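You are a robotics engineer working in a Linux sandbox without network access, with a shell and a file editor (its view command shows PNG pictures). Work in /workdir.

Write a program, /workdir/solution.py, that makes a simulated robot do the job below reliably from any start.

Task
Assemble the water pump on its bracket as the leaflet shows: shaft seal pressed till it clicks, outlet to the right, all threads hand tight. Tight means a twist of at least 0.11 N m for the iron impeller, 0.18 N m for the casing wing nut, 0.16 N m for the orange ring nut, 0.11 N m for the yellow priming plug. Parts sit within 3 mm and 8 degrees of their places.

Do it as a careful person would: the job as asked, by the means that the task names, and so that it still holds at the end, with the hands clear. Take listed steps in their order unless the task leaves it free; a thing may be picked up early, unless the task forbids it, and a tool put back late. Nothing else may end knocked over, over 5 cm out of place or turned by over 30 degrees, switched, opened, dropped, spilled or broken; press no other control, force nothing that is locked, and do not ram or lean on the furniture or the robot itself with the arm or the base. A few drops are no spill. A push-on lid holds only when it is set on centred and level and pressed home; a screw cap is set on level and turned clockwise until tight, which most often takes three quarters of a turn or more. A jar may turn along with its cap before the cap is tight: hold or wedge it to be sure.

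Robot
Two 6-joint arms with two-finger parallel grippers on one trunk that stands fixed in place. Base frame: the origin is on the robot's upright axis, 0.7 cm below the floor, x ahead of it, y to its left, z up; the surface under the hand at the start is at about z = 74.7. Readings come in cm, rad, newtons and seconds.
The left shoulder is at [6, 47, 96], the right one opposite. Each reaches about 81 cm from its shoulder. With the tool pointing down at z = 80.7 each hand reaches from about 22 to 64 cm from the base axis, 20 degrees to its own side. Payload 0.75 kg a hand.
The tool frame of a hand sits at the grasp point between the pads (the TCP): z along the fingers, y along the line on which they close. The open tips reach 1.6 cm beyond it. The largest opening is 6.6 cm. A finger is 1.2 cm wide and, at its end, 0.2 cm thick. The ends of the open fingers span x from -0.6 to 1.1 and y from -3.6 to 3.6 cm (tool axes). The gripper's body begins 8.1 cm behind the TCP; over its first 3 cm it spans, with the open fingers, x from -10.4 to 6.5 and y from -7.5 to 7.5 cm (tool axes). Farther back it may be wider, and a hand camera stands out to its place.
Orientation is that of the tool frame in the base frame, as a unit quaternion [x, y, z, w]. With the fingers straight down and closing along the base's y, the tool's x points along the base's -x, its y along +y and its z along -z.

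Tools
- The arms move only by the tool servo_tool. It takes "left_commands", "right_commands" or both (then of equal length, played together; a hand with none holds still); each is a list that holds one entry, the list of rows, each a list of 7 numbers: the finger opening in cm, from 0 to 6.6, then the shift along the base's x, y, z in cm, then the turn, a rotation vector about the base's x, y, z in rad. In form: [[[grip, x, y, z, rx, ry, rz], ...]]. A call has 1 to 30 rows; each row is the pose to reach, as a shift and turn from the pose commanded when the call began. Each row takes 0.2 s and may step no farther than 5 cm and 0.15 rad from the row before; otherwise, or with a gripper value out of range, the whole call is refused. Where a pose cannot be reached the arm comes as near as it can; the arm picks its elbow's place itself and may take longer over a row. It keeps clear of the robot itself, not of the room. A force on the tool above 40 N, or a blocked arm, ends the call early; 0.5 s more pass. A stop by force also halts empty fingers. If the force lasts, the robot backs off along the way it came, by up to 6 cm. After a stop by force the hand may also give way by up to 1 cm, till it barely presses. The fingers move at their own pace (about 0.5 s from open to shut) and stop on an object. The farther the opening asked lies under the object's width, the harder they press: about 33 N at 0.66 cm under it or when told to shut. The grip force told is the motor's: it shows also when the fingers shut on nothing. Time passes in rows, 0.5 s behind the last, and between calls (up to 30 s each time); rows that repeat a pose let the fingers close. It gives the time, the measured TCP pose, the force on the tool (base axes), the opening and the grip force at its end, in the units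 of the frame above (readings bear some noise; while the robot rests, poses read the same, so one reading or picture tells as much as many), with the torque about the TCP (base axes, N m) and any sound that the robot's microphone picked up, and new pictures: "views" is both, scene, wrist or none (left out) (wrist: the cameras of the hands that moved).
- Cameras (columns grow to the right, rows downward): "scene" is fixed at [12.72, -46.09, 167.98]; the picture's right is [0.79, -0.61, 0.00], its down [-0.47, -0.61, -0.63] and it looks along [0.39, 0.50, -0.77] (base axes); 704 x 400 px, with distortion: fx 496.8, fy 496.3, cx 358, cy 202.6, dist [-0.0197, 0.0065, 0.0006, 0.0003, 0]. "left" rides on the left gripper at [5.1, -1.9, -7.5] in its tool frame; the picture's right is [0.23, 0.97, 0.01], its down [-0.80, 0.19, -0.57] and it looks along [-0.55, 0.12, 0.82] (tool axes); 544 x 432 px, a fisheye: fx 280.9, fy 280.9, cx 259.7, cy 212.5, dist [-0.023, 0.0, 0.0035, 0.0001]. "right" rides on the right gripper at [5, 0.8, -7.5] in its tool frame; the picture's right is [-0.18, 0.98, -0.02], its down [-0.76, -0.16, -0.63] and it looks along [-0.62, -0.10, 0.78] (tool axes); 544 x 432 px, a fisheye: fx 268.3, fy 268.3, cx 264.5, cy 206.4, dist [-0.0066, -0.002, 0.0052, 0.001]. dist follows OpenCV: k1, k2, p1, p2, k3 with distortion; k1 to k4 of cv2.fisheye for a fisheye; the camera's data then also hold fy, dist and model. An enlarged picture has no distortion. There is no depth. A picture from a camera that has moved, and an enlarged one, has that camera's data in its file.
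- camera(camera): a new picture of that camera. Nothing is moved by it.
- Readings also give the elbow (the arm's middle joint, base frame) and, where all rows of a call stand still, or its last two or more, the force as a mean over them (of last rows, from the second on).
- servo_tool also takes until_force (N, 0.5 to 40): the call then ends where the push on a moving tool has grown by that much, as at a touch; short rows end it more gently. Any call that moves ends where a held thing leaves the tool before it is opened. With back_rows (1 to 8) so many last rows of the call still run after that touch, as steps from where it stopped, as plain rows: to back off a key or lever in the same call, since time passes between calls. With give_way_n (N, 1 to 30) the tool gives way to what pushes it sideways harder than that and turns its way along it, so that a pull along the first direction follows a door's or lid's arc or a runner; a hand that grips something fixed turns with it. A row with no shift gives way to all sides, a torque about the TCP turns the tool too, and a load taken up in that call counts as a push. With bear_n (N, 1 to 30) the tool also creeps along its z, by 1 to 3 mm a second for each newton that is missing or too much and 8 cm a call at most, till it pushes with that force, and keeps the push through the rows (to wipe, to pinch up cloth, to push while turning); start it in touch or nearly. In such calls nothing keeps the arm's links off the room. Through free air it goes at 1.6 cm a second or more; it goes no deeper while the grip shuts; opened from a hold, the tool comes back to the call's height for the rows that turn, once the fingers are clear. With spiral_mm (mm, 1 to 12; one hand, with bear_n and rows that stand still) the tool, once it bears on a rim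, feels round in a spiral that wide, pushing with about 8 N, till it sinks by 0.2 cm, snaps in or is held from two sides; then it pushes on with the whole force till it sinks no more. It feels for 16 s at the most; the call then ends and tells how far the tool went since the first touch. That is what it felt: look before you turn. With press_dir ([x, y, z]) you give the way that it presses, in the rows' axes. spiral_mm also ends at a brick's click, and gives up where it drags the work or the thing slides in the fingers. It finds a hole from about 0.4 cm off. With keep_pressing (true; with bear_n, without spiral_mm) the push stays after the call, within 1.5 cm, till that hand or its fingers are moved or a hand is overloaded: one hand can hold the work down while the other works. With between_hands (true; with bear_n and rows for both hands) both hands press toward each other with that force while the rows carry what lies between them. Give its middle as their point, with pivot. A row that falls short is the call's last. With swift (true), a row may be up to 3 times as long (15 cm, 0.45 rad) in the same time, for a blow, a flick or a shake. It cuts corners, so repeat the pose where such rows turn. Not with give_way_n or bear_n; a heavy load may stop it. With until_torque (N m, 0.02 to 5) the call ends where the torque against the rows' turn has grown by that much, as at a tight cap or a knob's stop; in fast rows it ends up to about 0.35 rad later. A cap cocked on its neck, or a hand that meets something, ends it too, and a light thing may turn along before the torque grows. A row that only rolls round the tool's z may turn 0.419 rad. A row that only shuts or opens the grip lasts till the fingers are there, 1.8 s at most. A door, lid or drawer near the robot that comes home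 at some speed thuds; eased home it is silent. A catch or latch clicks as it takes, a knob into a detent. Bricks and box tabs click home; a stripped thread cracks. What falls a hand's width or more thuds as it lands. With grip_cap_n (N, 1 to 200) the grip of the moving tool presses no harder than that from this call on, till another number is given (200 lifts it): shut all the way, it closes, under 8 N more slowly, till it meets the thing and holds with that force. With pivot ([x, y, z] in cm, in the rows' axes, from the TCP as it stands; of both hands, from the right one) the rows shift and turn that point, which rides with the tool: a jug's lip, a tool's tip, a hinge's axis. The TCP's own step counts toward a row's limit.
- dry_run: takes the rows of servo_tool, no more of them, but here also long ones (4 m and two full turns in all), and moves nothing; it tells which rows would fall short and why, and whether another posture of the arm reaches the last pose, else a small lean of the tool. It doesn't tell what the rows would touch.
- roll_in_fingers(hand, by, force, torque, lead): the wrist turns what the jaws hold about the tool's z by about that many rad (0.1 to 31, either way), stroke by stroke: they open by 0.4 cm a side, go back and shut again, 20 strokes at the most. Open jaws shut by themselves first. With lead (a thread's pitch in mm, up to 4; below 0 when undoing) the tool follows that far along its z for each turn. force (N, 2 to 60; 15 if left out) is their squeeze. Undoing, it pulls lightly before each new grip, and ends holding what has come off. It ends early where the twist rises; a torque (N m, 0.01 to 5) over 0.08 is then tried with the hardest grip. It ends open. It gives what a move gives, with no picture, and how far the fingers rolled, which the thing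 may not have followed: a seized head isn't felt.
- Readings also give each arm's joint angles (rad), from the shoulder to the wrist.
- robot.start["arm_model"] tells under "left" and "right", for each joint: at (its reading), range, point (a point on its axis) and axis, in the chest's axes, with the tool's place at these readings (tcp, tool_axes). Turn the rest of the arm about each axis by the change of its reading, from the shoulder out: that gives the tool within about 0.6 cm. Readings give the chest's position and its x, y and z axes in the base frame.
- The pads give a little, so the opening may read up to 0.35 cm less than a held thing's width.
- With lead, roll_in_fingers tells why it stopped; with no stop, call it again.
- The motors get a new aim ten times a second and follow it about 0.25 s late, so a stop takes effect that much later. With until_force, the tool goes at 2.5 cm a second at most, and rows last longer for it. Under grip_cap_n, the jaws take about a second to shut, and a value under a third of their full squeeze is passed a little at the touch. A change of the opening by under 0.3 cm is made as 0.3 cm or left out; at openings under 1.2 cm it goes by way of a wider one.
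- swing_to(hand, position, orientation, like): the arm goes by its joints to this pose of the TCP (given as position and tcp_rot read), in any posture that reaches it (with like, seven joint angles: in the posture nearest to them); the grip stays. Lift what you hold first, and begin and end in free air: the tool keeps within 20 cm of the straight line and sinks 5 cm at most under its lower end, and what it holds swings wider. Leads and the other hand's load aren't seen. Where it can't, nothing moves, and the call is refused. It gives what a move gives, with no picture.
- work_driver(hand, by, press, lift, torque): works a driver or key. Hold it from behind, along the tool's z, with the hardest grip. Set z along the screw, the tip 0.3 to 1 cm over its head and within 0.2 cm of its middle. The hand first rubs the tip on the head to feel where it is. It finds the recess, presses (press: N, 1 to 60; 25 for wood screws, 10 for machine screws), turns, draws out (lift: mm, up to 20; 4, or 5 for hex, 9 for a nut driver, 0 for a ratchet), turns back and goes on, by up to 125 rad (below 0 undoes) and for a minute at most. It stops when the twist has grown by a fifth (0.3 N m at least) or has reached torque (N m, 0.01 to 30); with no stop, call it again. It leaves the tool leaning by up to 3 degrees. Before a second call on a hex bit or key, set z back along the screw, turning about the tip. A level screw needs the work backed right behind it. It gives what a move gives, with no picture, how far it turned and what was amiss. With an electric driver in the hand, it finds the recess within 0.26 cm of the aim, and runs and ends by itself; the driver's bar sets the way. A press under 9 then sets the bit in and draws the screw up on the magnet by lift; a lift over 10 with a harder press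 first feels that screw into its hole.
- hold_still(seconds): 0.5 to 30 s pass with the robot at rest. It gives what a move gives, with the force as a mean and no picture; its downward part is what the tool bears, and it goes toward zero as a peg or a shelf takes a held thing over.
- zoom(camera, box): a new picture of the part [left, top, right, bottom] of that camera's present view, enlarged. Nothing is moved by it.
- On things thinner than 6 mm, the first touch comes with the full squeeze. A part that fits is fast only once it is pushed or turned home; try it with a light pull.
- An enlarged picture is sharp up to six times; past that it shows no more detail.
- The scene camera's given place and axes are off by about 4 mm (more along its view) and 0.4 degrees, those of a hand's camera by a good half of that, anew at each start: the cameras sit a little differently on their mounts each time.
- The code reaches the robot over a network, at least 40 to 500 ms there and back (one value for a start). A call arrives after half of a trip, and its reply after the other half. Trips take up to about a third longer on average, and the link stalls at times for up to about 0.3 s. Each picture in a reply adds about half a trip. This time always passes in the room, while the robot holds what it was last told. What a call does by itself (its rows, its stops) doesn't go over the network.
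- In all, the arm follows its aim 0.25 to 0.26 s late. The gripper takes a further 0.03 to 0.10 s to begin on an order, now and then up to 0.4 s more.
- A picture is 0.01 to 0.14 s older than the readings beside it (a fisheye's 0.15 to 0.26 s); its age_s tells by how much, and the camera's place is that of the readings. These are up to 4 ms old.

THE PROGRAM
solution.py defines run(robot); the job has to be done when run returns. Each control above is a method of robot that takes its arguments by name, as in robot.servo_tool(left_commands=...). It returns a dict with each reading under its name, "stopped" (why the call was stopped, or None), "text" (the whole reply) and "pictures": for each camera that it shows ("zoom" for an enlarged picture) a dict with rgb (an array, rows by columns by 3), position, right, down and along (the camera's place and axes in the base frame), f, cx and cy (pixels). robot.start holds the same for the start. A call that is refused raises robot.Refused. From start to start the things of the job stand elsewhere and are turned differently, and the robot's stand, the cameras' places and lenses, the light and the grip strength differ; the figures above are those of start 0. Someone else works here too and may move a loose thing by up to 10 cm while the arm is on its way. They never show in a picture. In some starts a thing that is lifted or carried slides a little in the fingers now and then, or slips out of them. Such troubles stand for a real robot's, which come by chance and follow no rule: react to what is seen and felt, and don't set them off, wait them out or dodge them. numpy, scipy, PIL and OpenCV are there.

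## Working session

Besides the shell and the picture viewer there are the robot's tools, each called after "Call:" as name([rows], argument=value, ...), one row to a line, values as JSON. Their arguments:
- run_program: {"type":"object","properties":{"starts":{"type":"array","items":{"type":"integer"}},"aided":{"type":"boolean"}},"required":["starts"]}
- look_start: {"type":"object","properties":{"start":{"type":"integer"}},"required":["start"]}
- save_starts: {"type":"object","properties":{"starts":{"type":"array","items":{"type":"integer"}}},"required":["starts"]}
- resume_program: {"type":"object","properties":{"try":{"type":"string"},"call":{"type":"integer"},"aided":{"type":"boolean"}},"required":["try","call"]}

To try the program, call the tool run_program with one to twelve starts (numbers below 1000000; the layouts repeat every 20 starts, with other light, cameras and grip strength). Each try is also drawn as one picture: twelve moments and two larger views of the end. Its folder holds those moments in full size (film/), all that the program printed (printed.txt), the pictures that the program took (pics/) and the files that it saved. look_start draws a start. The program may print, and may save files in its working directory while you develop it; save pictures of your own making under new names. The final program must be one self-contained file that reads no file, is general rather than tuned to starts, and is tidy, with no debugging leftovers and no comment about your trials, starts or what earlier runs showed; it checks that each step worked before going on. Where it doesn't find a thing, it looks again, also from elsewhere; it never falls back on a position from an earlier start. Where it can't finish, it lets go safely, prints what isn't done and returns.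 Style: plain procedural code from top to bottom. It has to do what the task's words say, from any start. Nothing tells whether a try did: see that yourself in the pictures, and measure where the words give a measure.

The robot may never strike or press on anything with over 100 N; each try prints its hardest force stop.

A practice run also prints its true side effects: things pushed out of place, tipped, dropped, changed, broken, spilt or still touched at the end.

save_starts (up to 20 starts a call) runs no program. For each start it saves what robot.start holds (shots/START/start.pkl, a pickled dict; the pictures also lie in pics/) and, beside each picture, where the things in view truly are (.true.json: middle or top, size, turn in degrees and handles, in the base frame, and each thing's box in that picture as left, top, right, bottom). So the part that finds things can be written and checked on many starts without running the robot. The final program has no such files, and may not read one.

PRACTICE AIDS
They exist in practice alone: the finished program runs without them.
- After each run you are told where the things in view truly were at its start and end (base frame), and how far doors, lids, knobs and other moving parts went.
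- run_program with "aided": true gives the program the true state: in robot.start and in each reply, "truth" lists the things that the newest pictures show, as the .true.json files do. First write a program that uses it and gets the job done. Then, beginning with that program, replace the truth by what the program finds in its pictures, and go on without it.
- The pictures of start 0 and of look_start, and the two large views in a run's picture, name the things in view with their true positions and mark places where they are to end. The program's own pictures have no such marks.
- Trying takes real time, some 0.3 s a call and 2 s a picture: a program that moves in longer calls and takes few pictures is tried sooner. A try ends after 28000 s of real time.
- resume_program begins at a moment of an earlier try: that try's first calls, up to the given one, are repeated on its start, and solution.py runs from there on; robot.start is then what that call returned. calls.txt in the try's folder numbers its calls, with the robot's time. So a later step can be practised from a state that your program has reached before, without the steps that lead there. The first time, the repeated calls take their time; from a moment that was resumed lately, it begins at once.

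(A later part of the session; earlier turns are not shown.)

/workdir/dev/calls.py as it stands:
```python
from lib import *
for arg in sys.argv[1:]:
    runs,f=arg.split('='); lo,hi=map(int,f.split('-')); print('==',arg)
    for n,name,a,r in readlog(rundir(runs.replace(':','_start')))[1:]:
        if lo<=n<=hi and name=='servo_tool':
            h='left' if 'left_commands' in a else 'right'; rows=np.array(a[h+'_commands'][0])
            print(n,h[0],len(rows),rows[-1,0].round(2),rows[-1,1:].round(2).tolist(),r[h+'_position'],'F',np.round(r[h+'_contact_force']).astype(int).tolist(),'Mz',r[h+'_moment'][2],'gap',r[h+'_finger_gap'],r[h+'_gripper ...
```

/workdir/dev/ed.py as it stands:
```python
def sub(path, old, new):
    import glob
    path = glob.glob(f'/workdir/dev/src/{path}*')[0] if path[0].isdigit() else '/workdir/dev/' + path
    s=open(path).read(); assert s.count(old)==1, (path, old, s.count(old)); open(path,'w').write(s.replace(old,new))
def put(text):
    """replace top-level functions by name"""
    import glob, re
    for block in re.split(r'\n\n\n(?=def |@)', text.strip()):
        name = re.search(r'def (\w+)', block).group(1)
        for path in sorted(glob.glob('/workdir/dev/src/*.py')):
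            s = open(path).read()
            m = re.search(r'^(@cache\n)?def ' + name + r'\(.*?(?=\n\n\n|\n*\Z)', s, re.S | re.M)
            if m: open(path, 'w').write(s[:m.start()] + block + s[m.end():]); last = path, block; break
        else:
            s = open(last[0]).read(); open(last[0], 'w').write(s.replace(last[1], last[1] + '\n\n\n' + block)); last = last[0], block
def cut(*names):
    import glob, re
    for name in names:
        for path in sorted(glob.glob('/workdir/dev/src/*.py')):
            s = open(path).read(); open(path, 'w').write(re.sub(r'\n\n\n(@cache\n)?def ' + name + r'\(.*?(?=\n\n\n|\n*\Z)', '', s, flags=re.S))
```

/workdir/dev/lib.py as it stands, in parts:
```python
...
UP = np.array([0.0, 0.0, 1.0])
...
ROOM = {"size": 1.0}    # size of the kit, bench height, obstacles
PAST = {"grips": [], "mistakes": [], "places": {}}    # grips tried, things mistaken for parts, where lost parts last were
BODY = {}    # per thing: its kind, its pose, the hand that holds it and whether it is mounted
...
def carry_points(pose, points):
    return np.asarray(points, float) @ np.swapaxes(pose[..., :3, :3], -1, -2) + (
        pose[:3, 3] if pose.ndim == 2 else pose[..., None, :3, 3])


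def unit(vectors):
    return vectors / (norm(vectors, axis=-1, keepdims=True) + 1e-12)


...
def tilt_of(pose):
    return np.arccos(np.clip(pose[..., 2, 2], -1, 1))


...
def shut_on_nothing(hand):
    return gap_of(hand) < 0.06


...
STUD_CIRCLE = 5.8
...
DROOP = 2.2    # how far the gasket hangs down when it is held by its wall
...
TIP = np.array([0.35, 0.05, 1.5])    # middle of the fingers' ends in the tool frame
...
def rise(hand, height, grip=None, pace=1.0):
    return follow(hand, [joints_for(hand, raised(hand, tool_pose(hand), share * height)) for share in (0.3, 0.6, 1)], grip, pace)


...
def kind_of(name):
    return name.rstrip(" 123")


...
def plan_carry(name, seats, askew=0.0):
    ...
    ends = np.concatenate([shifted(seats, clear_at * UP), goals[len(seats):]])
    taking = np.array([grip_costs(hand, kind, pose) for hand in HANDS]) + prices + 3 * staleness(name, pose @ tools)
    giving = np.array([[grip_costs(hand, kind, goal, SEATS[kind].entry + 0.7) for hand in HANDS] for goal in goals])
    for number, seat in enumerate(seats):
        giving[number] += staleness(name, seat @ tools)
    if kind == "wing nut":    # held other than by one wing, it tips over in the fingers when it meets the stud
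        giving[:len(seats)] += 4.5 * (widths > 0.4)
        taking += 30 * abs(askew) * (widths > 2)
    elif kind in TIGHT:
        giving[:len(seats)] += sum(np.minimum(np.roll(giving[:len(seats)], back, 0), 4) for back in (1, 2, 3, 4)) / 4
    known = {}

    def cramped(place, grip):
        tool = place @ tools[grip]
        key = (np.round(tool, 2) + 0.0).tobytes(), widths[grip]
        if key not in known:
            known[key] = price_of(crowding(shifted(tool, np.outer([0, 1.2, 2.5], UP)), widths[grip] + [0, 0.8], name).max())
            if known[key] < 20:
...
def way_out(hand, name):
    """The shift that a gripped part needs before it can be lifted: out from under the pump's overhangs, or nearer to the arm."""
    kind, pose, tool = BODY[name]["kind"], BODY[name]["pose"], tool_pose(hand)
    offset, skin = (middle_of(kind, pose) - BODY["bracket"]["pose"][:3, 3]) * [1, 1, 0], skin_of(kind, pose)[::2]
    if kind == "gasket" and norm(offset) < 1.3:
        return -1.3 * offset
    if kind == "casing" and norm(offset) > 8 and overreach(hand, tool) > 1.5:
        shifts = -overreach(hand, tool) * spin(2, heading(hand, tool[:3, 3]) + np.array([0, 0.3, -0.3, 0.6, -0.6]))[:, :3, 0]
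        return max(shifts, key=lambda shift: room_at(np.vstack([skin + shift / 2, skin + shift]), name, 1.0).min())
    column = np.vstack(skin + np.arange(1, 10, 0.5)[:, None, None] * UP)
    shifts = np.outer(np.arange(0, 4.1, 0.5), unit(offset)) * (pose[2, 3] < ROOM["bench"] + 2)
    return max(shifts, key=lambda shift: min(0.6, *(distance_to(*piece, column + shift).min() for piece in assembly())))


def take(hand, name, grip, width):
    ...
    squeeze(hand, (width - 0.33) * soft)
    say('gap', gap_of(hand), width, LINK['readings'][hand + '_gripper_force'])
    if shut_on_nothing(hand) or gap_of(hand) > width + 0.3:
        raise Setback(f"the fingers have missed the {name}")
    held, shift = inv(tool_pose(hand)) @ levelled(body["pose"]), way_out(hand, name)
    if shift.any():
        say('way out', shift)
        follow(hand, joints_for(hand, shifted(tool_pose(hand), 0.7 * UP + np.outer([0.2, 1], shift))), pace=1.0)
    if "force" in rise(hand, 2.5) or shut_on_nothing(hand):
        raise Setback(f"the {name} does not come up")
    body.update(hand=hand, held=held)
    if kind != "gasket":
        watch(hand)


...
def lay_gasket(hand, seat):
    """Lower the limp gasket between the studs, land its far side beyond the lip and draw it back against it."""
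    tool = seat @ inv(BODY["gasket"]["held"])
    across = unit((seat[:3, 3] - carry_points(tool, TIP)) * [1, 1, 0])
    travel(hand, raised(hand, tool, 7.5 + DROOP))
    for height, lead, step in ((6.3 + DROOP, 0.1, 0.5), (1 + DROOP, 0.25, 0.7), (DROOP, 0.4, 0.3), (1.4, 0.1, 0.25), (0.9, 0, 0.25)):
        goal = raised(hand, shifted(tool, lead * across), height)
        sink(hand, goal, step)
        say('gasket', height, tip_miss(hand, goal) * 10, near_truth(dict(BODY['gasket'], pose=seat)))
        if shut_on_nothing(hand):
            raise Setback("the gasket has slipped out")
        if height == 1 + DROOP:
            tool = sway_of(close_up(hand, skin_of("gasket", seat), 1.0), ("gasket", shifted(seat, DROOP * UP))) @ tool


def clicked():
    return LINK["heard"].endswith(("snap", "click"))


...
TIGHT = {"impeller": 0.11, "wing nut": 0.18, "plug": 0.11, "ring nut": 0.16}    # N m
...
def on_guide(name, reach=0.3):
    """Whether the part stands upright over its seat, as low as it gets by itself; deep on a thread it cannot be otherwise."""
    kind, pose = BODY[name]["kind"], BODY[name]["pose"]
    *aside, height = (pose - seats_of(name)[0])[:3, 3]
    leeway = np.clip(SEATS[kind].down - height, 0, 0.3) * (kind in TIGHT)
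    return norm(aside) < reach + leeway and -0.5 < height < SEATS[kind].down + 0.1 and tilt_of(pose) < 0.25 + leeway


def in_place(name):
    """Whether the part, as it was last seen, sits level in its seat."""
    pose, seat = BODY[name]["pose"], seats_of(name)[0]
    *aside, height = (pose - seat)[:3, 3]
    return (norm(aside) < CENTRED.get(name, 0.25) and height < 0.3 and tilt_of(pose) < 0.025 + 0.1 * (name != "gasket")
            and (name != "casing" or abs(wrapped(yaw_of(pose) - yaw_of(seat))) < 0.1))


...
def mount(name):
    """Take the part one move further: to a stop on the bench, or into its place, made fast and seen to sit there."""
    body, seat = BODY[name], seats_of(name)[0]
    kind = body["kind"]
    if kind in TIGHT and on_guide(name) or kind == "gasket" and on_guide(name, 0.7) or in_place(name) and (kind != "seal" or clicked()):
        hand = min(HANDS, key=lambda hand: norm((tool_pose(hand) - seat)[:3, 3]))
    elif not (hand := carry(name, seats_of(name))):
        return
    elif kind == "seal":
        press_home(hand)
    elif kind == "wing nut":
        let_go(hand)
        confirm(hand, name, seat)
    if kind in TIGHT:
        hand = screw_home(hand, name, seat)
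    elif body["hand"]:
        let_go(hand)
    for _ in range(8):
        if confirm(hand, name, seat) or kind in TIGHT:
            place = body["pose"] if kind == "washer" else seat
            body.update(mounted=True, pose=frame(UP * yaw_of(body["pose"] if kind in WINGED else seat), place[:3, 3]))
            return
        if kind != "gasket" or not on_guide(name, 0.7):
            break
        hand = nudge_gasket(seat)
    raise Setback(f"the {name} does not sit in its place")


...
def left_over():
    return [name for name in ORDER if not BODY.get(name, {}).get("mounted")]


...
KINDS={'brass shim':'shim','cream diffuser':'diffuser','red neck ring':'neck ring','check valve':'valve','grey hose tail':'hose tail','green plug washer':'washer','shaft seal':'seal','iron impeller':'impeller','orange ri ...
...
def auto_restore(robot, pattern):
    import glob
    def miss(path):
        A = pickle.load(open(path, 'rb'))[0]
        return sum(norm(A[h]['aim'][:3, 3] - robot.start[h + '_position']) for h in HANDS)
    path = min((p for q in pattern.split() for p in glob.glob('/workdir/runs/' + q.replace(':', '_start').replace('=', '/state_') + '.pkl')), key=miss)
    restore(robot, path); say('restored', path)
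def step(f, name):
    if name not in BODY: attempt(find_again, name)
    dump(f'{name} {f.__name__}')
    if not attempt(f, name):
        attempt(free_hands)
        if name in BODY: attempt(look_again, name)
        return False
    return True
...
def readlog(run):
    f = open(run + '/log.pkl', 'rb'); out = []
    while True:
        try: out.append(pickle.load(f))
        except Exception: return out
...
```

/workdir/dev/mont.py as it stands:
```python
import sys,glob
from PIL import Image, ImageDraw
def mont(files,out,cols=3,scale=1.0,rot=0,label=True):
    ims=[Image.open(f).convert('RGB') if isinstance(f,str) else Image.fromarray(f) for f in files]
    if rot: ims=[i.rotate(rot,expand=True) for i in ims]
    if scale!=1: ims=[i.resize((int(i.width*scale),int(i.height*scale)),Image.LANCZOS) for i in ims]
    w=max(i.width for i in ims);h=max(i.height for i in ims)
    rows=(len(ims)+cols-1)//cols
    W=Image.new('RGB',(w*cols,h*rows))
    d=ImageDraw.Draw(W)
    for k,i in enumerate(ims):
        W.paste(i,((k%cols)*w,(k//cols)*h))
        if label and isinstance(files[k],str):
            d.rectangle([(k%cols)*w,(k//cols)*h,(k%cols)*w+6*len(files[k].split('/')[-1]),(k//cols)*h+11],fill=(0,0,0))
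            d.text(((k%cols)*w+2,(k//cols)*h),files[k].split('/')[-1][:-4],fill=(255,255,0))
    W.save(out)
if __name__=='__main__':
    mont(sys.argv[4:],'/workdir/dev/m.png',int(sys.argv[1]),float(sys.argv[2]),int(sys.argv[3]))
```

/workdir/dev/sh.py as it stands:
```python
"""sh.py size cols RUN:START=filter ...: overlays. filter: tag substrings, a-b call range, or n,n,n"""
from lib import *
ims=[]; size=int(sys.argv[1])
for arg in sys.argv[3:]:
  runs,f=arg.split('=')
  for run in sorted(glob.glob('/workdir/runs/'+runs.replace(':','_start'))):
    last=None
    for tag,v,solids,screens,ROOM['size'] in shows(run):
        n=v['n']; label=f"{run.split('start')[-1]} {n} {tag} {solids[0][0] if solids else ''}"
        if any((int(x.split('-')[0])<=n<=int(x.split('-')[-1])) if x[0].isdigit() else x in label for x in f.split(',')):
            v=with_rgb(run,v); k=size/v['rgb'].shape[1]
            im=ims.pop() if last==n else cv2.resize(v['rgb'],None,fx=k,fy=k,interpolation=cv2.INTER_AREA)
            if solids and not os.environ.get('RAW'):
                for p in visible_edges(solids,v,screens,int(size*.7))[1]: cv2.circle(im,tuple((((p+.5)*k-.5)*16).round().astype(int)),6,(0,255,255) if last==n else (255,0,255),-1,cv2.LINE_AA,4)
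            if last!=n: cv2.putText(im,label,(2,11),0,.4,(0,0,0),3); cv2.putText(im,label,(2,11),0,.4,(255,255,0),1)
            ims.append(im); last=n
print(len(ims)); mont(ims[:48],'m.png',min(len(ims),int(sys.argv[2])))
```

View /workdir/dev/m.png

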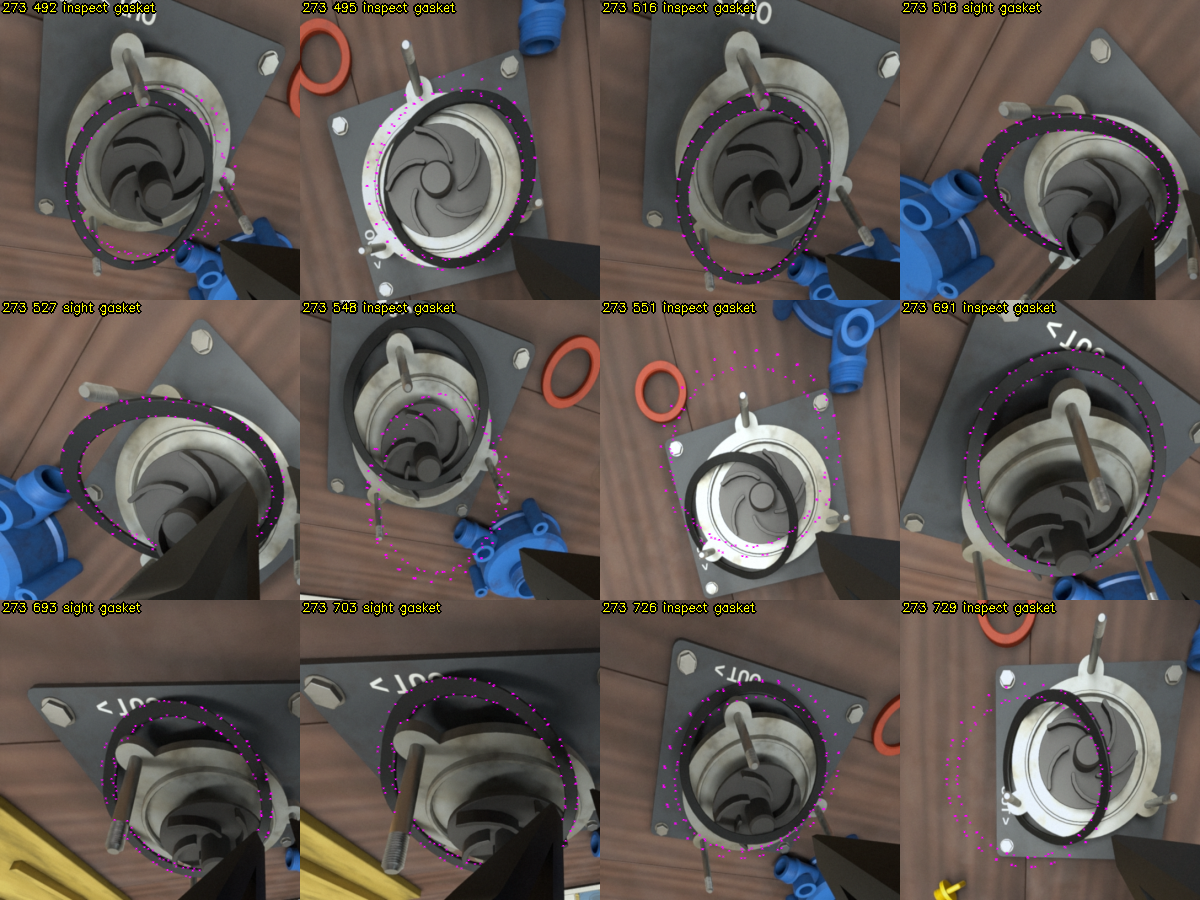

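```bash
cd /workdir/dev; cat > p1.py <<'E'
from ed import *
sub('45', '''    for height, lead, step in ((6.3 + DROOP, 0.1, 0.5), (1 + DROOP, 0.25, 0.7), (DROOP, 0.4, 0.3), (1.4, 0.1, 0.25), (0.9, 0, 0.25)):
''', '''    for height, lead, step in ((6.9, -0.1, 0.4), (1 + DROOP, 0.25, 0.7), (DROOP, 0.4, 0.3), (1.4, 0.1, 0.25), (0.9, 0, 0.25)):
''')
sub('45', '''    if kind == "gasket" and norm(offset) < 1.3:
        return -1.3 * offset
''', '''    if kind == "gasket" and norm(offset) < 9:
        return -1.3 * offset * (norm(offset) < 1.3 and tilt_of(pose) < 0.15)
''')
sub('45', '''    if "force" in rise(hand, 2.5) or shut_on_nothing(hand):''',
'''    if "force" in rise(hand, ROOM["bench"] + 14 - body["pose"][2, 3] if kind == "gasket" else 2.5) or shut_on_nothing(hand):''')
sub('40', '''    elif kind in TIGHT:
        giving[:len(seats)] += sum(''', '''    elif kind == "gasket":    # one that hangs over the flange's edge hooks under it unless that side is lifted
        tips = carry_points(inv(BODY["bracket"]["pose"]) @ pose @ tools, [TIP])[:, 0, :2]
        taking += 2 * (norm(tips, axis=1).max() - norm(tips, axis=1)) * (1.3 < norm(tips.mean(0)) < 9)
    elif kind in TIGHT:
        giving[:len(seats)] += sum(''')
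sub('60', '''    if kind in TIGHT and on_guide(name) or kind == "gasket" and on_guide(name, 0.7) or in_place(name) and (kind != "seal" or clicked()):
        hand''', '''    fallen = PAST["places"].get(name, seat[:3, 3])[2] > seat[2, 3] + 5
    there = on_guide(name) if kind in TIGHT else on_guide(name, 0.7) if kind == "gasket" else in_place(name)
    if there and not fallen and (kind != "seal" or clicked()):
        hand''')
E
python3 p1.py; cat e13.py; cat > e13.py <<'E'
def experiment(robot):
    auto_restore(robot, '029:273=461 029:273=516 029:273=691 029:277=295')
    name = left_over()[0]
    for _ in range(3):
        if name not in left_over(): break
        step(mount, name)
E
./b e13
```

```text
def experiment(robot):
    global screw_home, grips_of
    begin(robot); take_stock()
    for n in ORDER[:6] + ORDER[10:]: ORDER.remove(n)
    for _ in range(5):
        if not BODY.get('casing', {}).get('mounted'): step(mount, 'casing')
    plain = grips_of
    def trial(name):
        seats = seats_of('wing nut 1')
        for _ in range(3):
            cost, hand, grip, width, goal = choose_move(name, seats)
            if cost > 55: raise Setback('no grip')
            take(hand, name, grip, width)
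            if any(np.allclose(goal, s) for s in seats): break
            set_down(hand, goal); look_again(name)
            if name not in BODY: raise Setback('lost')
        else: raise Setback('no way')
        for k in range(4):
            say('TRIAL', name, k, width)
            insert(hand, name, goal); say('INSERTED'); rise(hand, 3.5)
        spot = free_spot(name)
        travel(hand, leaning(spot + 7 * UP, heading(hand, spot) + 1.0, 0.7)); let_go(hand); rise(hand, 4)
        PAST['places'][name] = spot; del BODY[name]
    for name, lo, hi in (('wing nut 1', 0, .4), ('wing nut 2', 1, 1.5), ('wing nut 3', 2.5, 3)):
        def grips_of(kind, turning=False):
            t, w, p = plain(kind, turning)
            return t, w, p + 12 * ((w < lo) | (w > hi))
        step(trial, name)
        if name not in BODY: attempt(find_again, name)
    grips_of = plain
    full = screw_home
    def screw_home(hand, name, seat): return full(hand, name, seat) if name == 'wing nut 1' else hand
    for name in ORDER[1:]:
        for _ in range(5):
            if not BODY.get(name, {}).get('mounted') and DEV['n'] < 1700:
                if name not in BODY: attempt(find_again, name)
                if name in BODY: step(mount, name)
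    attempt(free_hands)
    print(left_over())
```

Call:
resume_program(try="029_start273", call=691, aided=true)

```text
start 273: the program ran to its end; ended at 1395 s after 81 calls; force stops 4, the hardest at 40 N; side effects: none; picture: runs/030_start273/film.png
truly, at the start (base frame, cm): brass shim middle [48.3, -25.8, 74.3], turned -87.0 degrees; cream diffuser middle [42.6, 19.3, 75.7], turned -59.0 degrees; red neck ring middle [50.0, 1.4, 73.5]; large casing gasket middle [62.4, -30.1, 75.1], turned -90.0 degrees; blue pump casing middle [66.6, 3.0, 76.6], turned -109.0 degrees; check valve middle [40.7, -45.9, 74.3], turned -66.0 degrees; grey hose tail middle [49.4, 26.3, 75.4], turned -143.0 degrees; green plug washer middle [47.9, -30.1, 74.3], turned -104.0 degrees; shaft seal middle [70.3, -45.4, 73.8], turned 125.0 degrees; iron impeller middle [40.8, 5.5, 74.5], turned 19.0 degrees; casing wing nut middle [47.1, -37.4, 74.9], turned 25.0 degrees; casing wing nut middle [31.9, -20.8, 74.0], turned -28.0 degrees; casing wing nut middle [39.5, -28.5, 74.0], turned -133.0 degrees; orange ring nut middle [75.6, 30.8, 74.3], turned -170.0 degrees; yellow priming plug middle [42.7, -19.4, 74.3], turned -158.0 degrees; yellow tee spanner middle [51.6, -49.4, 78.7], turned -6.0 degrees
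truly, at the end (base frame, cm): brass shim middle [55.4, -10.1, 77.8], turned -122.0 degrees; cream diffuser middle [42.6, 19.3, 75.7], turned -59.0 degrees; red neck ring middle [50.0, 1.4, 73.5]; large casing gasket middle [53.2, -11.1, 76.8], turned -60.0 degrees; blue pump casing middle [66.6, 3.0, 76.6], turned -109.0 degrees; check valve middle [40.7, -45.9, 74.3], turned -66.0 degrees; grey hose tail middle [49.4, 26.3, 75.4], turned -143.0 degrees; green plug washer middle [47.9, -30.1, 74.3], turned -104.0 degrees; shaft seal middle [55.4, -10.0, 77.1], turned 154.0 degrees; iron impeller middle [55.4, -10.0, 79.2], turned -134.0 degrees; casing wing nut middle [47.1, -37.4, 74.9], turned 25.0 degrees; casing wing nut middle [31.9, -20.8, 74.0], turned -28.0 degrees; casing wing nut middle [39.5, -28.5, 74.0], turned -133.0 degrees; orange ring nut middle [75.6, 30.8, 74.3], turned -170.0 degrees; yellow priming plug middle [42.7, -19.4, 74.3], turned -158.0 degrees; yellow tee spanner middle [51.6, -49.4, 78.7], turned -6.0 degrees
real 816 cpu 8 pics 10 mem 129
```

```bash
cd /workdir/dev; ./lg 030:273 '.' '' 170 | head -50; python3 sh.py 300 4 030:273=0-2000;  python3 calls.py 030:273=700-725 | cut -c1-200
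```

```text
== 030_start273
691 restored /workdir/runs/029_start273/state_691.pkl
691 STATE gasket mount
691 plan gasket .00 ('right', True, ([19., 11.]), (.6)) 5.79 
693 sight gasket [1.2 -3.72 -.24 -.15 .05 .04] .02
698 sight gasket [-.49 .03 -.3 .03 -.3 -.41] .02
710 at grip [-.35 -1.26 .27] 5.80
711 gap .59 .60 33.30
712 !! (right hand): F 40 N 
712 SETBACK the gasket does not come up 
717 inspect gasket [53.18 -9.82 3.8 ] tilt 27.78 .08
717 STATE gasket mount
717 plan gasket .00 ('right', True, ([22., 6.]), (.6)) 5.56 
719 sight gasket [-.83 -1.91 -.71 -.07 -1.21 -.98] .05
726 sight gasket [.51 1.2 .44 -.53 -.11 .91] .06
738 at grip [1.05 -.21 .18] 5.00
739 gap .63 .60 32.80
740 !! (right hand): F 40 N 
740 SETBACK the gasket does not come up 
745 inspect gasket [53.54 -10.17 3.75] tilt 28.92 .10
745 STATE gasket mount
745 plan gasket .00 ('right', True, ([18., 11.]), (.6)) 5.71 
747 sight gasket [2.26 6.71 2.62 .15 -.75 .78] .08
754 sight gasket [1.82 -1.38 .28 -.19 .41 -1.68] .08
762 at grip [.45 .35 -4.19] 10.60
763 gap .67 .60 33.30
764 !! (right hand): F 40 N 
764 SETBACK the gasket does not come up 
769 inspect gasket [53.42 -10.54 3.71] tilt 28.11 -.16
772 inspect gasket [53.38 -10.65 3.67] tilt 29.17 -.14
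10
== 030:273=700-725
700 r 1 1.6 [0.16, 0.07, -0.5, 0.01, -0.01, 0.0] [51.31, -6.03, 80.58] F [3, 2, 2] Mz -0.05 gap 1.61 0.0
701 r 1 1.6 [0.0, -0.1, -0.5, 0.0, -0.0, -0.0] [51.29, -6.07, 80.34] F [1, 2, 4] Mz -0.08 gap 1.61 0.1
702 r 1 1.6 [-0.01, -0.03, -0.5, 0.0, -0.0, -0.0] [51.3, -6.03, 79.85] F [1, 1, 4] Mz -0.1 gap 1.61 0.1
703 r 1 1.6 [-0.03, -0.06, -0.5, 0.0, 0.0, -0.0] [51.26, -6.07, 79.3] F [1, 1, 3] Mz -0.07 gap 1.61 0.2
704 r 1 1.6 [0.01, -0.02, -0.3, 0.0, -0.0, -0.0] [51.19, -6.1, 79.03] F [2, 2, 3] Mz -0.1 gap 1.61 0.0
705 r 1 1.6 [0.07, 0.01, -0.2, -0.0, -0.0, 0.01] [51.12, -6.17, 78.72] F [-4, -4, 4] Mz -0.1 gap 1.61 0.1
706 r 1 1.6 [0.14, 0.08, -0.13, 0.0, -0.01, 0.01] [51.25, -6.07, 78.58] F [-5, -4, 4] Mz -0.11 gap 1.61 0.1
707 r 1 1.6 [0.0, -0.01, -0.09, -0.0, -0.0, 0.0] [51.25, -6.07, 78.56] F [-10, -10, 7] Mz -0.14 gap 1.63 0.2
708 r 1 1.6 [0.0, -0.01, -0.07, 0.0, -0.0, -0.0] [51.26, -6.04, 78.55] F [-7, -6, 5] Mz -0.06 gap 1.61 0.1
709 r 1 1.6 [-0.01, -0.04, -0.05, 0.0, 0.0, -0.0] [51.26, -6.03, 78.55] F [-9, -7, 7] Mz -0.09 gap 1.61 0.0
710 r 1 1.6 [0.03, -0.08, -0.05, 0.0, 0.0, -0.0] [51.28, -5.95, 78.52] F [-2, -1, 6] Mz -0.04 gap 1.61 0.1
711 r 2 0.0 [0.0, 0.0, 0.0, 0.0, 0.0, 0.0] [51.32, -6.03, 78.36] F [-3, -4, 4] Mz -0.07 gap 0.59 33.3
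712 r 15 0.0 [0.08, 0.48, 12.79, 0.03, -0.03, -0.0] [50.62, -7.03, 82.45] F [3, 3, 0] Mz -0.07 gap 0.61 33.1
713 r 2 1.61 [0.0, 0.0, 0.0, 0.0, 0.0, 0.0] [50.63, -7.01, 82.44] F [1, 0, 0] Mz -0.07 gap 1.6 0.1
714 r 9 1.61 [0.33, 0.41, 6.73, 0.03, -0.04, 0.0] [50.91, -6.83, 87.4] F [3, 2, -7] Mz 0.05 gap 1.6 0.1
715 r 7 6.6 [-1.73, -10.48, -0.7, -0.01, -0.06, 0.53] [49.27, -16.96, 88.26] F [8, 6, -1] Mz 0.04 gap 6.55 0.2
718 r 25 1.6 [1.82, 11.36, -5.48, -0.98, -0.5, 2.41] [51.17, -5.59, 83.74] F [0, 0, 3] Mz -0.14 gap 1.6 0.1
720 r 1 1.6 [-0.05, -0.06, -0.32, -0.01, -0.02, -0.01] [51.1, -5.6, 83.49] F [1, 1, 4] Mz -0.08 gap 1.6 0.1
721 r 1 1.6 [0.06, -0.15, -0.45, -0.01, -0.02, -0.01] [51.21, -5.84, 82.96] F [2, 2, 3] Mz -0.1 gap 1.6 0.1
722 r 1 1.6 [-0.05, 0.08, -0.5, -0.0, -0.01, 0.0] [51.16, -5.72, 82.47] F [0, 1, 4] Mz -0.11 gap 1.6 0.1
723 r 1 1.6 [0.0, -0.03, -0.5, 0.0, -0.01, -0.0] [51.19, -5.82, 81.95] F [2, 2, 3] Mz -0.05 gap 1.6 0.0
724 r 1 1.6 [-0.03, 0.08, -0.5, 0.0, -0.0, 0.0] [51.21, -5.76, 81.56] F [1, 1, 3] Mz -0.09 gap 1.6 0.0
725 r 1 1.6 [-0.06, 0.02, -0.16, -0.0, -0.0, 0.0] [51.14, -5.77, 81.32] F [2, 3, 4] Mz -0.14 gap 1.6 0.1
```

View /workdir/dev/m.png

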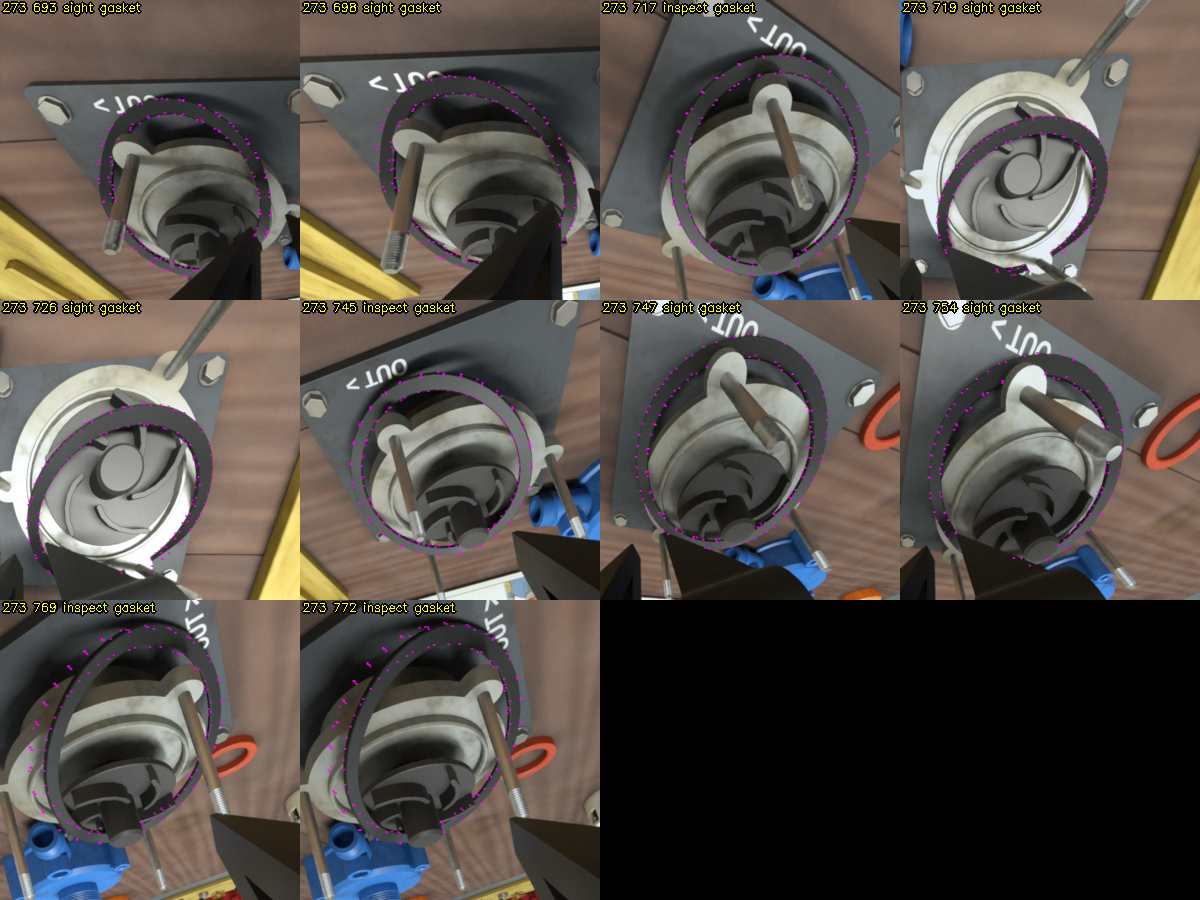

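```bash
cd /workdir/dev; cat > p1.py <<'E'
from ed import *
sub('45', '''    if kind == "gasket" and norm(offset) < 9:
        return -1.3 * offset * (norm(offset) < 1.3 and tilt_of(pose) < 0.15)
''', '''    if kind == "gasket" and norm(offset) < STUD_CIRCLE:
        return -1.3 * offset * (tilt_of(pose) < 0.15) if norm(offset) < 1.3 else STUD_CIRCLE * unit(offset) - offset + 2 * UP
''')
sub('40', '''    elif kind == "gasket":    # one that hangs over the flange's edge hooks under it unless that side is lifted
        tips = carry_points(inv(BODY["bracket"]["pose"]) @ pose @ tools, [TIP])[:, 0, :2]
        taking += 2 * (norm(tips, axis=1).max() - norm(tips, axis=1)) * (1.3 < norm(tips.mean(0)) < 9)
''', '')
E
python3 p1.py; ./b e13
```

```text
(no output)
```

Call:
resume_program(try="029_start273", call=691, aided=true)

```text
start 273: the program ran to its end; ended at 1405 s after 100 calls; force stops 0; side effects: the hand isn't clear of wp impeller; picture: runs/031_start273/film.png
truly, at the start (base frame, cm): brass shim middle [48.3, -25.8, 74.3], turned -87.0 degrees; cream diffuser middle [42.6, 19.3, 75.7], turned -59.0 degrees; red neck ring middle [50.0, 1.4, 73.5]; large casing gasket middle [62.4, -30.1, 75.1], turned -90.0 degrees; blue pump casing middle [66.6, 3.0, 76.6], turned -109.0 degrees; check valve middle [40.7, -45.9, 74.3], turned -66.0 degrees; grey hose tail middle [49.4, 26.3, 75.4], turned -143.0 degrees; green plug washer middle [47.9, -30.1, 74.3], turned -104.0 degrees; shaft seal middle [70.3, -45.4, 73.8], turned 125.0 degrees; iron impeller middle [40.8, 5.5, 74.5], turned 19.0 degrees; casing wing nut middle [47.1, -37.4, 74.9], turned 25.0 degrees; casing wing nut middle [31.9, -20.8, 74.0], turned -28.0 degrees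; casing wing nut middle [39.5, -28.5, 74.0], turned -133.0 degrees; orange ring nut middle [75.6, 30.8, 74.3], turned -170.0 degrees; yellow priming plug middle [42.7, -19.4, 74.3], turned -158.0 degrees; yellow tee spanner middle [51.6, -49.4, 78.7], turned -6.0 degrees
truly, at the end (base frame, cm): cream diffuser middle [42.6, 19.3, 75.7], turned -59.0 degrees; red neck ring middle [50.0, 1.4, 73.5]; large casing gasket middle [55.4, -10.1, 76.6], turned 94.0 degrees; blue pump casing middle [66.6, 3.0, 76.6], turned -109.0 degrees; check valve middle [40.7, -45.9, 74.3], turned -66.0 degrees; grey hose tail middle [49.4, 26.3, 75.4], turned -143.0 degrees; green plug washer middle [47.9, -30.1, 74.3], turned -104.0 degrees; iron impeller middle [55.4, -10.0, 79.2], turned -159.0 degrees; casing wing nut middle [47.1, -37.4, 74.9], turned 25.0 degrees; casing wing nut middle [31.9, -20.8, 74.0], turned -28.0 degrees; casing wing nut middle [39.5, -28.5, 74.0], turned -133.0 degrees; orange ring nut middle [75.6, 30.8, 74.3], turned -170.0 degrees; yellow priming plug middle [42.7, -19.4, 74.3], turned -158.0 degrees; water pump leaflet middle [86.9, -15.5, 86.5], turned -98.0 degrees; rubber grommet middle [52.1, 50.7, 75.0], turned -80.0 degrees; rubber grommet middle [51.8, 55.2, 75.0], turned -120.0 degrees
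real 107 cpu 5 pics 7 mem 129
```

Call:
resume_program(try="029_start273", call=461, aided=true)

```text
start 273: the program ran to its end; ended at 926 s after 59 calls; force stops 0; side effects: none; picture: runs/032_start273/film.png
truly, at the start (base frame, cm): brass shim middle [48.3, -25.8, 74.3], turned -87.0 degrees; cream diffuser middle [42.6, 19.3, 75.7], turned -59.0 degrees; red neck ring middle [50.0, 1.4, 73.5]; large casing gasket middle [62.4, -30.1, 75.1], turned -90.0 degrees; blue pump casing middle [66.6, 3.0, 76.6], turned -109.0 degrees; check valve middle [40.7, -45.9, 74.3], turned -66.0 degrees; grey hose tail middle [49.4, 26.3, 75.4], turned -143.0 degrees; green plug washer middle [47.9, -30.1, 74.3], turned -104.0 degrees; shaft seal middle [70.3, -45.4, 73.8], turned 125.0 degrees; iron impeller middle [40.8, 5.5, 74.5], turned 19.0 degrees; casing wing nut middle [47.1, -37.4, 74.9], turned 25.0 degrees; casing wing nut middle [31.9, -20.8, 74.0], turned -28.0 degrees; casing wing nut middle [39.5, -28.5, 74.0], turned -133.0 degrees; orange ring nut middle [75.6, 30.8, 74.3], turned -170.0 degrees; yellow priming plug middle [42.7, -19.4, 74.3], turned -158.0 degrees; yellow tee spanner middle [51.6, -49.4, 78.7], turned -6.0 degrees
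truly, at the end (base frame, cm): brass shim middle [55.4, -10.1, 77.8], turned -122.0 degrees; cream diffuser middle [42.6, 19.3, 75.7], turned -59.0 degrees; red neck ring middle [50.0, 1.4, 73.5]; large casing gasket middle [55.4, -10.1, 76.6], turned -49.0 degrees; blue pump casing middle [66.6, 3.0, 76.6], turned -109.0 degrees; check valve middle [40.7, -45.9, 74.3], turned -66.0 degrees; grey hose tail middle [49.4, 26.3, 75.4], turned -143.0 degrees; green plug washer middle [47.9, -30.1, 74.3], turned -104.0 degrees; iron impeller middle [55.4, -10.0, 79.2], turned 180.0 degrees; casing wing nut middle [47.1, -37.4, 74.9], turned 25.0 degrees; casing wing nut middle [31.9, -20.8, 74.0], turned -28.0 degrees; casing wing nut middle [39.5, -28.5, 74.0], turned -133.0 degrees; orange ring nut middle [75.6, 30.8, 74.3], turned -170.0 degrees; yellow priming plug middle [42.7, -19.4, 74.3], turned -158.0 degrees; water pump leaflet middle [86.9, -15.5, 86.5], turned -98.0 degrees; rubber grommet middle [52.1, 50.7, 75.0], turned -80.0 degrees
real 645 cpu 4 pics 5 mem 171
```

```bash
cd /workdir/dev; ./lg '03[12]:273' '.' '' 170 | head -70
```

```text
== 031_start273
691 restored /workdir/runs/029_start273/state_691.pkl
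691 STATE gasket mount
691 plan gasket .00 ('right', True, ([19., 11.]), (.6)) 2.75 
693 sight gasket [1.01 -3.87 -.37 -.11 -.01 .13] .03
697 sight gasket [-.31 .39 -.09 .1 -.06 -.27] .01
712 at grip [.58 -.25 .26] 4.10
713 gap .61 .60 32.70
713 way out [-3.07 -1.17 2. ]
715 !! (right hand): the held thing left the tool
715 SETBACK the gasket does not come up 
720 inspect gasket [52.95 -10.05 3.57] tilt 33.21 .09
720 STATE gasket mount
720 plan gasket .00 ('right', True, ([28., 6.]), (.6)) 2.93 
722 sight gasket [-3.15 -3.65 -2.85 .81 -1.28 -1.97] .02
738 sight gasket [.43 2.07 .67 -.65 -.04 .8 ] .01
758 at grip [.73 -1.66 -1.61] 10.80
759 gap .63 .60 33.10
759 way out [-3.02 -1.19 2. ]
771 gasket 6.90 [.41 .22 1.52] ([55.0, -10.4, 82.3], 99.0, 27)
777 gasket 3.20 [-.5 .37 .35] ([55.4, -10.1, 78.9], 98.0, 23)
781 gasket 2.20 [.39 .56 -.32] ([55.5, -9.9, 78.1], 97.0, 18)
785 gasket 1.40 [1.12 -.14 .55] ([55.4, -10.0, 77.7], 96.0, 14)
787 gasket .90 [.57 -.12 .67] ([55.4, -10.1, 77.3], 95.0, 10)
791 SEATED gasket [.6 .4 0 .1 -.4 -.1] ([55.4, -10.1, 76.6], 94.0, 0)
== 032_start273
461 restored /workdir/runs/029_start273/state_461.pkl
461 STATE gasket mount
461 plan gasket .00 ('right', True, ([12., 11.]), (.6)) 1.99 
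463 sight gasket [.28 .29 0 -.25 -.16 -.16] .13
468 sight gasket [.19 -.38 0 -.02 -.11 .48] .09
475 at grip [-.02 -.05 -1.45] 8.70
476 gap .63 .60 32.80
486 gasket 6.90 [1.8 -.27 1.81] ([55.2, -9.8, 82.6], -49.0, 12)
492 gasket 3.20 [1.16 -.71 -.08] ([55.6, -9.9, 79.0], -49.0, 13)
497 gasket 2.20 [.37 1.15 1.7 ] ([55.8, -10.2, 77.9], -49.0, 12)
503 gasket 1.40 [.62 -.55 0 ] ([55.6, -9.9, 77.4], -49.0, 10)
505 gasket .90 [.37 .19 .29] ([55.5, -10.0, 77.2], -48.0, 7)
509 SEATED gasket [-2.1 1.8 0 1. .9 1.1] ([55.5, -10.0, 76.9], -48.0, 3)
514 nudge right [.95 .85 0 ] 14.15 [-.36 -.3 -.02]
520 SEATED gasket [-.1 -.1 0 1.1 -.4 -.6] ([55.4, -10.1, 76.6], -49.0, 0)
```

```bash
cd /workdir/dev; cat t_tq2.py; cat > t_yaw.py <<'E'
from lib import *
import re
for run in sorted(sum((glob.glob(f'/workdir/runs/{r}_start*') for r in sys.argv[1:]),[])):
    seated={}
    for l in open(run+'/out.txt'):
        m=re.match(r'\[(\d+) c\d+\] SEATED (impeller|wing nut \d|plug|ring nut) .*\(\[(.*?)\], (-?[\d.]+)',l)
        if m: seated[m[2]]=(int(m[1]),np.array(eval(m[3])),float(m[4]))
    last={}
    for n,_,_,r in readlog(run)[1:]:
        for t in r.get('truth') or []:
            for name,(n0,c,y) in seated.items():
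                if n>=n0 and KINDS.get(t['name'])==kind_of(name) and norm(c-t['centre'])<1: last[name]=(t['yaw']-y+180)%360-180
    print(run[-12:],{k:round(v) for k,v in last.items()})
E
python3 t_yaw.py 028 029
```

```text
import re,glob,sys
for run in sorted(glob.glob(f'/workdir/runs/{sys.argv[1]}_start*')):
    rows=[]; out=[]
    for l in open(run+'/out.txt'):
        if '] twist' in l: mz=float(l.split('Mz')[1].split()[0])
        if '] TORQUE' in l: w=l.split('TORQUE')[1].split(); rows.append((float(w[0]),float(w[3]),mz))
        if '] SEATED' in l and rows:
            out.append(l.split('SEATED')[1].split('[')[0].strip().replace('wing nut ','w')[:4]+f' n{len(rows)} h{rows[-1][1]*10:.1f} '+'/'.join(str(round(r[0]*100)) for r in rows[-3:])); rows=[]
    print(run[-3:],' | '.join(out))
028_start243 {'impeller': 0, 'wing nut 1': 7, 'wing nut 2': 0, 'wing nut 3': 0, 'plug': 0, 'ring nut': 0}
028_start246 {'impeller': 0, 'wing nut 1': 14, 'wing nut 2': 3, 'wing nut 3': 1, 'plug': 0, 'ring nut': 0}
028_start248 {'impeller': 0, 'wing nut 1': 24, 'wing nut 2': 1, 'ring nut': 0}
028_start251 {'impeller': 0, 'wing nut 1': 11, 'wing nut 2': 1, 'wing nut 3': 1, 'plug': 0, 'ring nut': 0}
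028_start252 {'impeller': 0, 'wing nut 1': 12, 'wing nut 2': 1, 'wing nut 3': 0, 'plug': 0, 'ring nut': 0}
028_start254 {'impeller': 0, 'wing nut 1': 12, 'wing nut 2': 4, 'wing nut 3': 1, 'plug': 0, 'ring nut': 0}
028_start255 {'impeller': 0, 'wing nut 1': 19, 'wing nut 2': 3, 'wing nut 3': 0, 'plug': 0, 'ring nut': 0}
028_start256 {'impeller': 0, 'wing nut 1': 13, 'wing nut 2': 0, 'wing nut 3': 0, 'plug': 0, 'ring nut': 0}
028_start258 {'impeller': 1, 'wing nut 1': 24, 'wing nut 2': 2, 'wing nut 3': 0, 'plug': 1, 'ring nut': 0}
028_start259 {'impeller': 0, 'wing nut 1': 4, 'wing nut 2': 2, 'wing nut 3': 0, 'plug': 0, 'ring nut': 0}
029_start260 {'impeller': 0, 'wing nut 1': 19, 'wing nut 2': 0, 'wing nut 3': 0, 'plug': 0, 'ring nut': 0}
029_start261 {'impeller': 1, 'wing nut 1': 18, 'wing nut 2': 1, 'wing nut 3': 1}
029_start262 {'impeller': 0, 'wing nut 1': 18, 'wing nut 2': 1, 'wing nut 3': 1, 'plug': 0, 'ring nut': 0}
029_start264 {'impeller': 0, 'wing nut 1': 12, 'wing nut 2': 1, 'wing nut 3': 0, 'plug': 0, 'ring nut': 0}
029_start265 {'impeller': 0, 'wing nut 1': 22, 'wing nut 2': 0, 'wing nut 3': 1, 'plug': 0, 'ring nut': 0}
029_start267 {'impeller': 0, 'wing nut 1': 7, 'wing nut 2': 2, 'wing nut 3': 1, 'plug': 0, 'ring nut': 0}
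029_start268 {'impeller': 0, 'wing nut 1': 23, 'wing nut 2': 3, 'wing nut 3': 0, 'plug': 0, 'ring nut': 0}
029_start269 {'impeller': 3, 'wing nut 1': 10, 'wing nut 2': 1, 'wing nut 3': 0, 'plug': 0, 'ring nut': 0}
029_start273 {'impeller': 36}
029_start277 {'impeller': 0, 'wing nut 1': 7, 'wing nut 2': 13, 'wing nut 3': 1, 'plug': -1, 'ring nut': 0}
```

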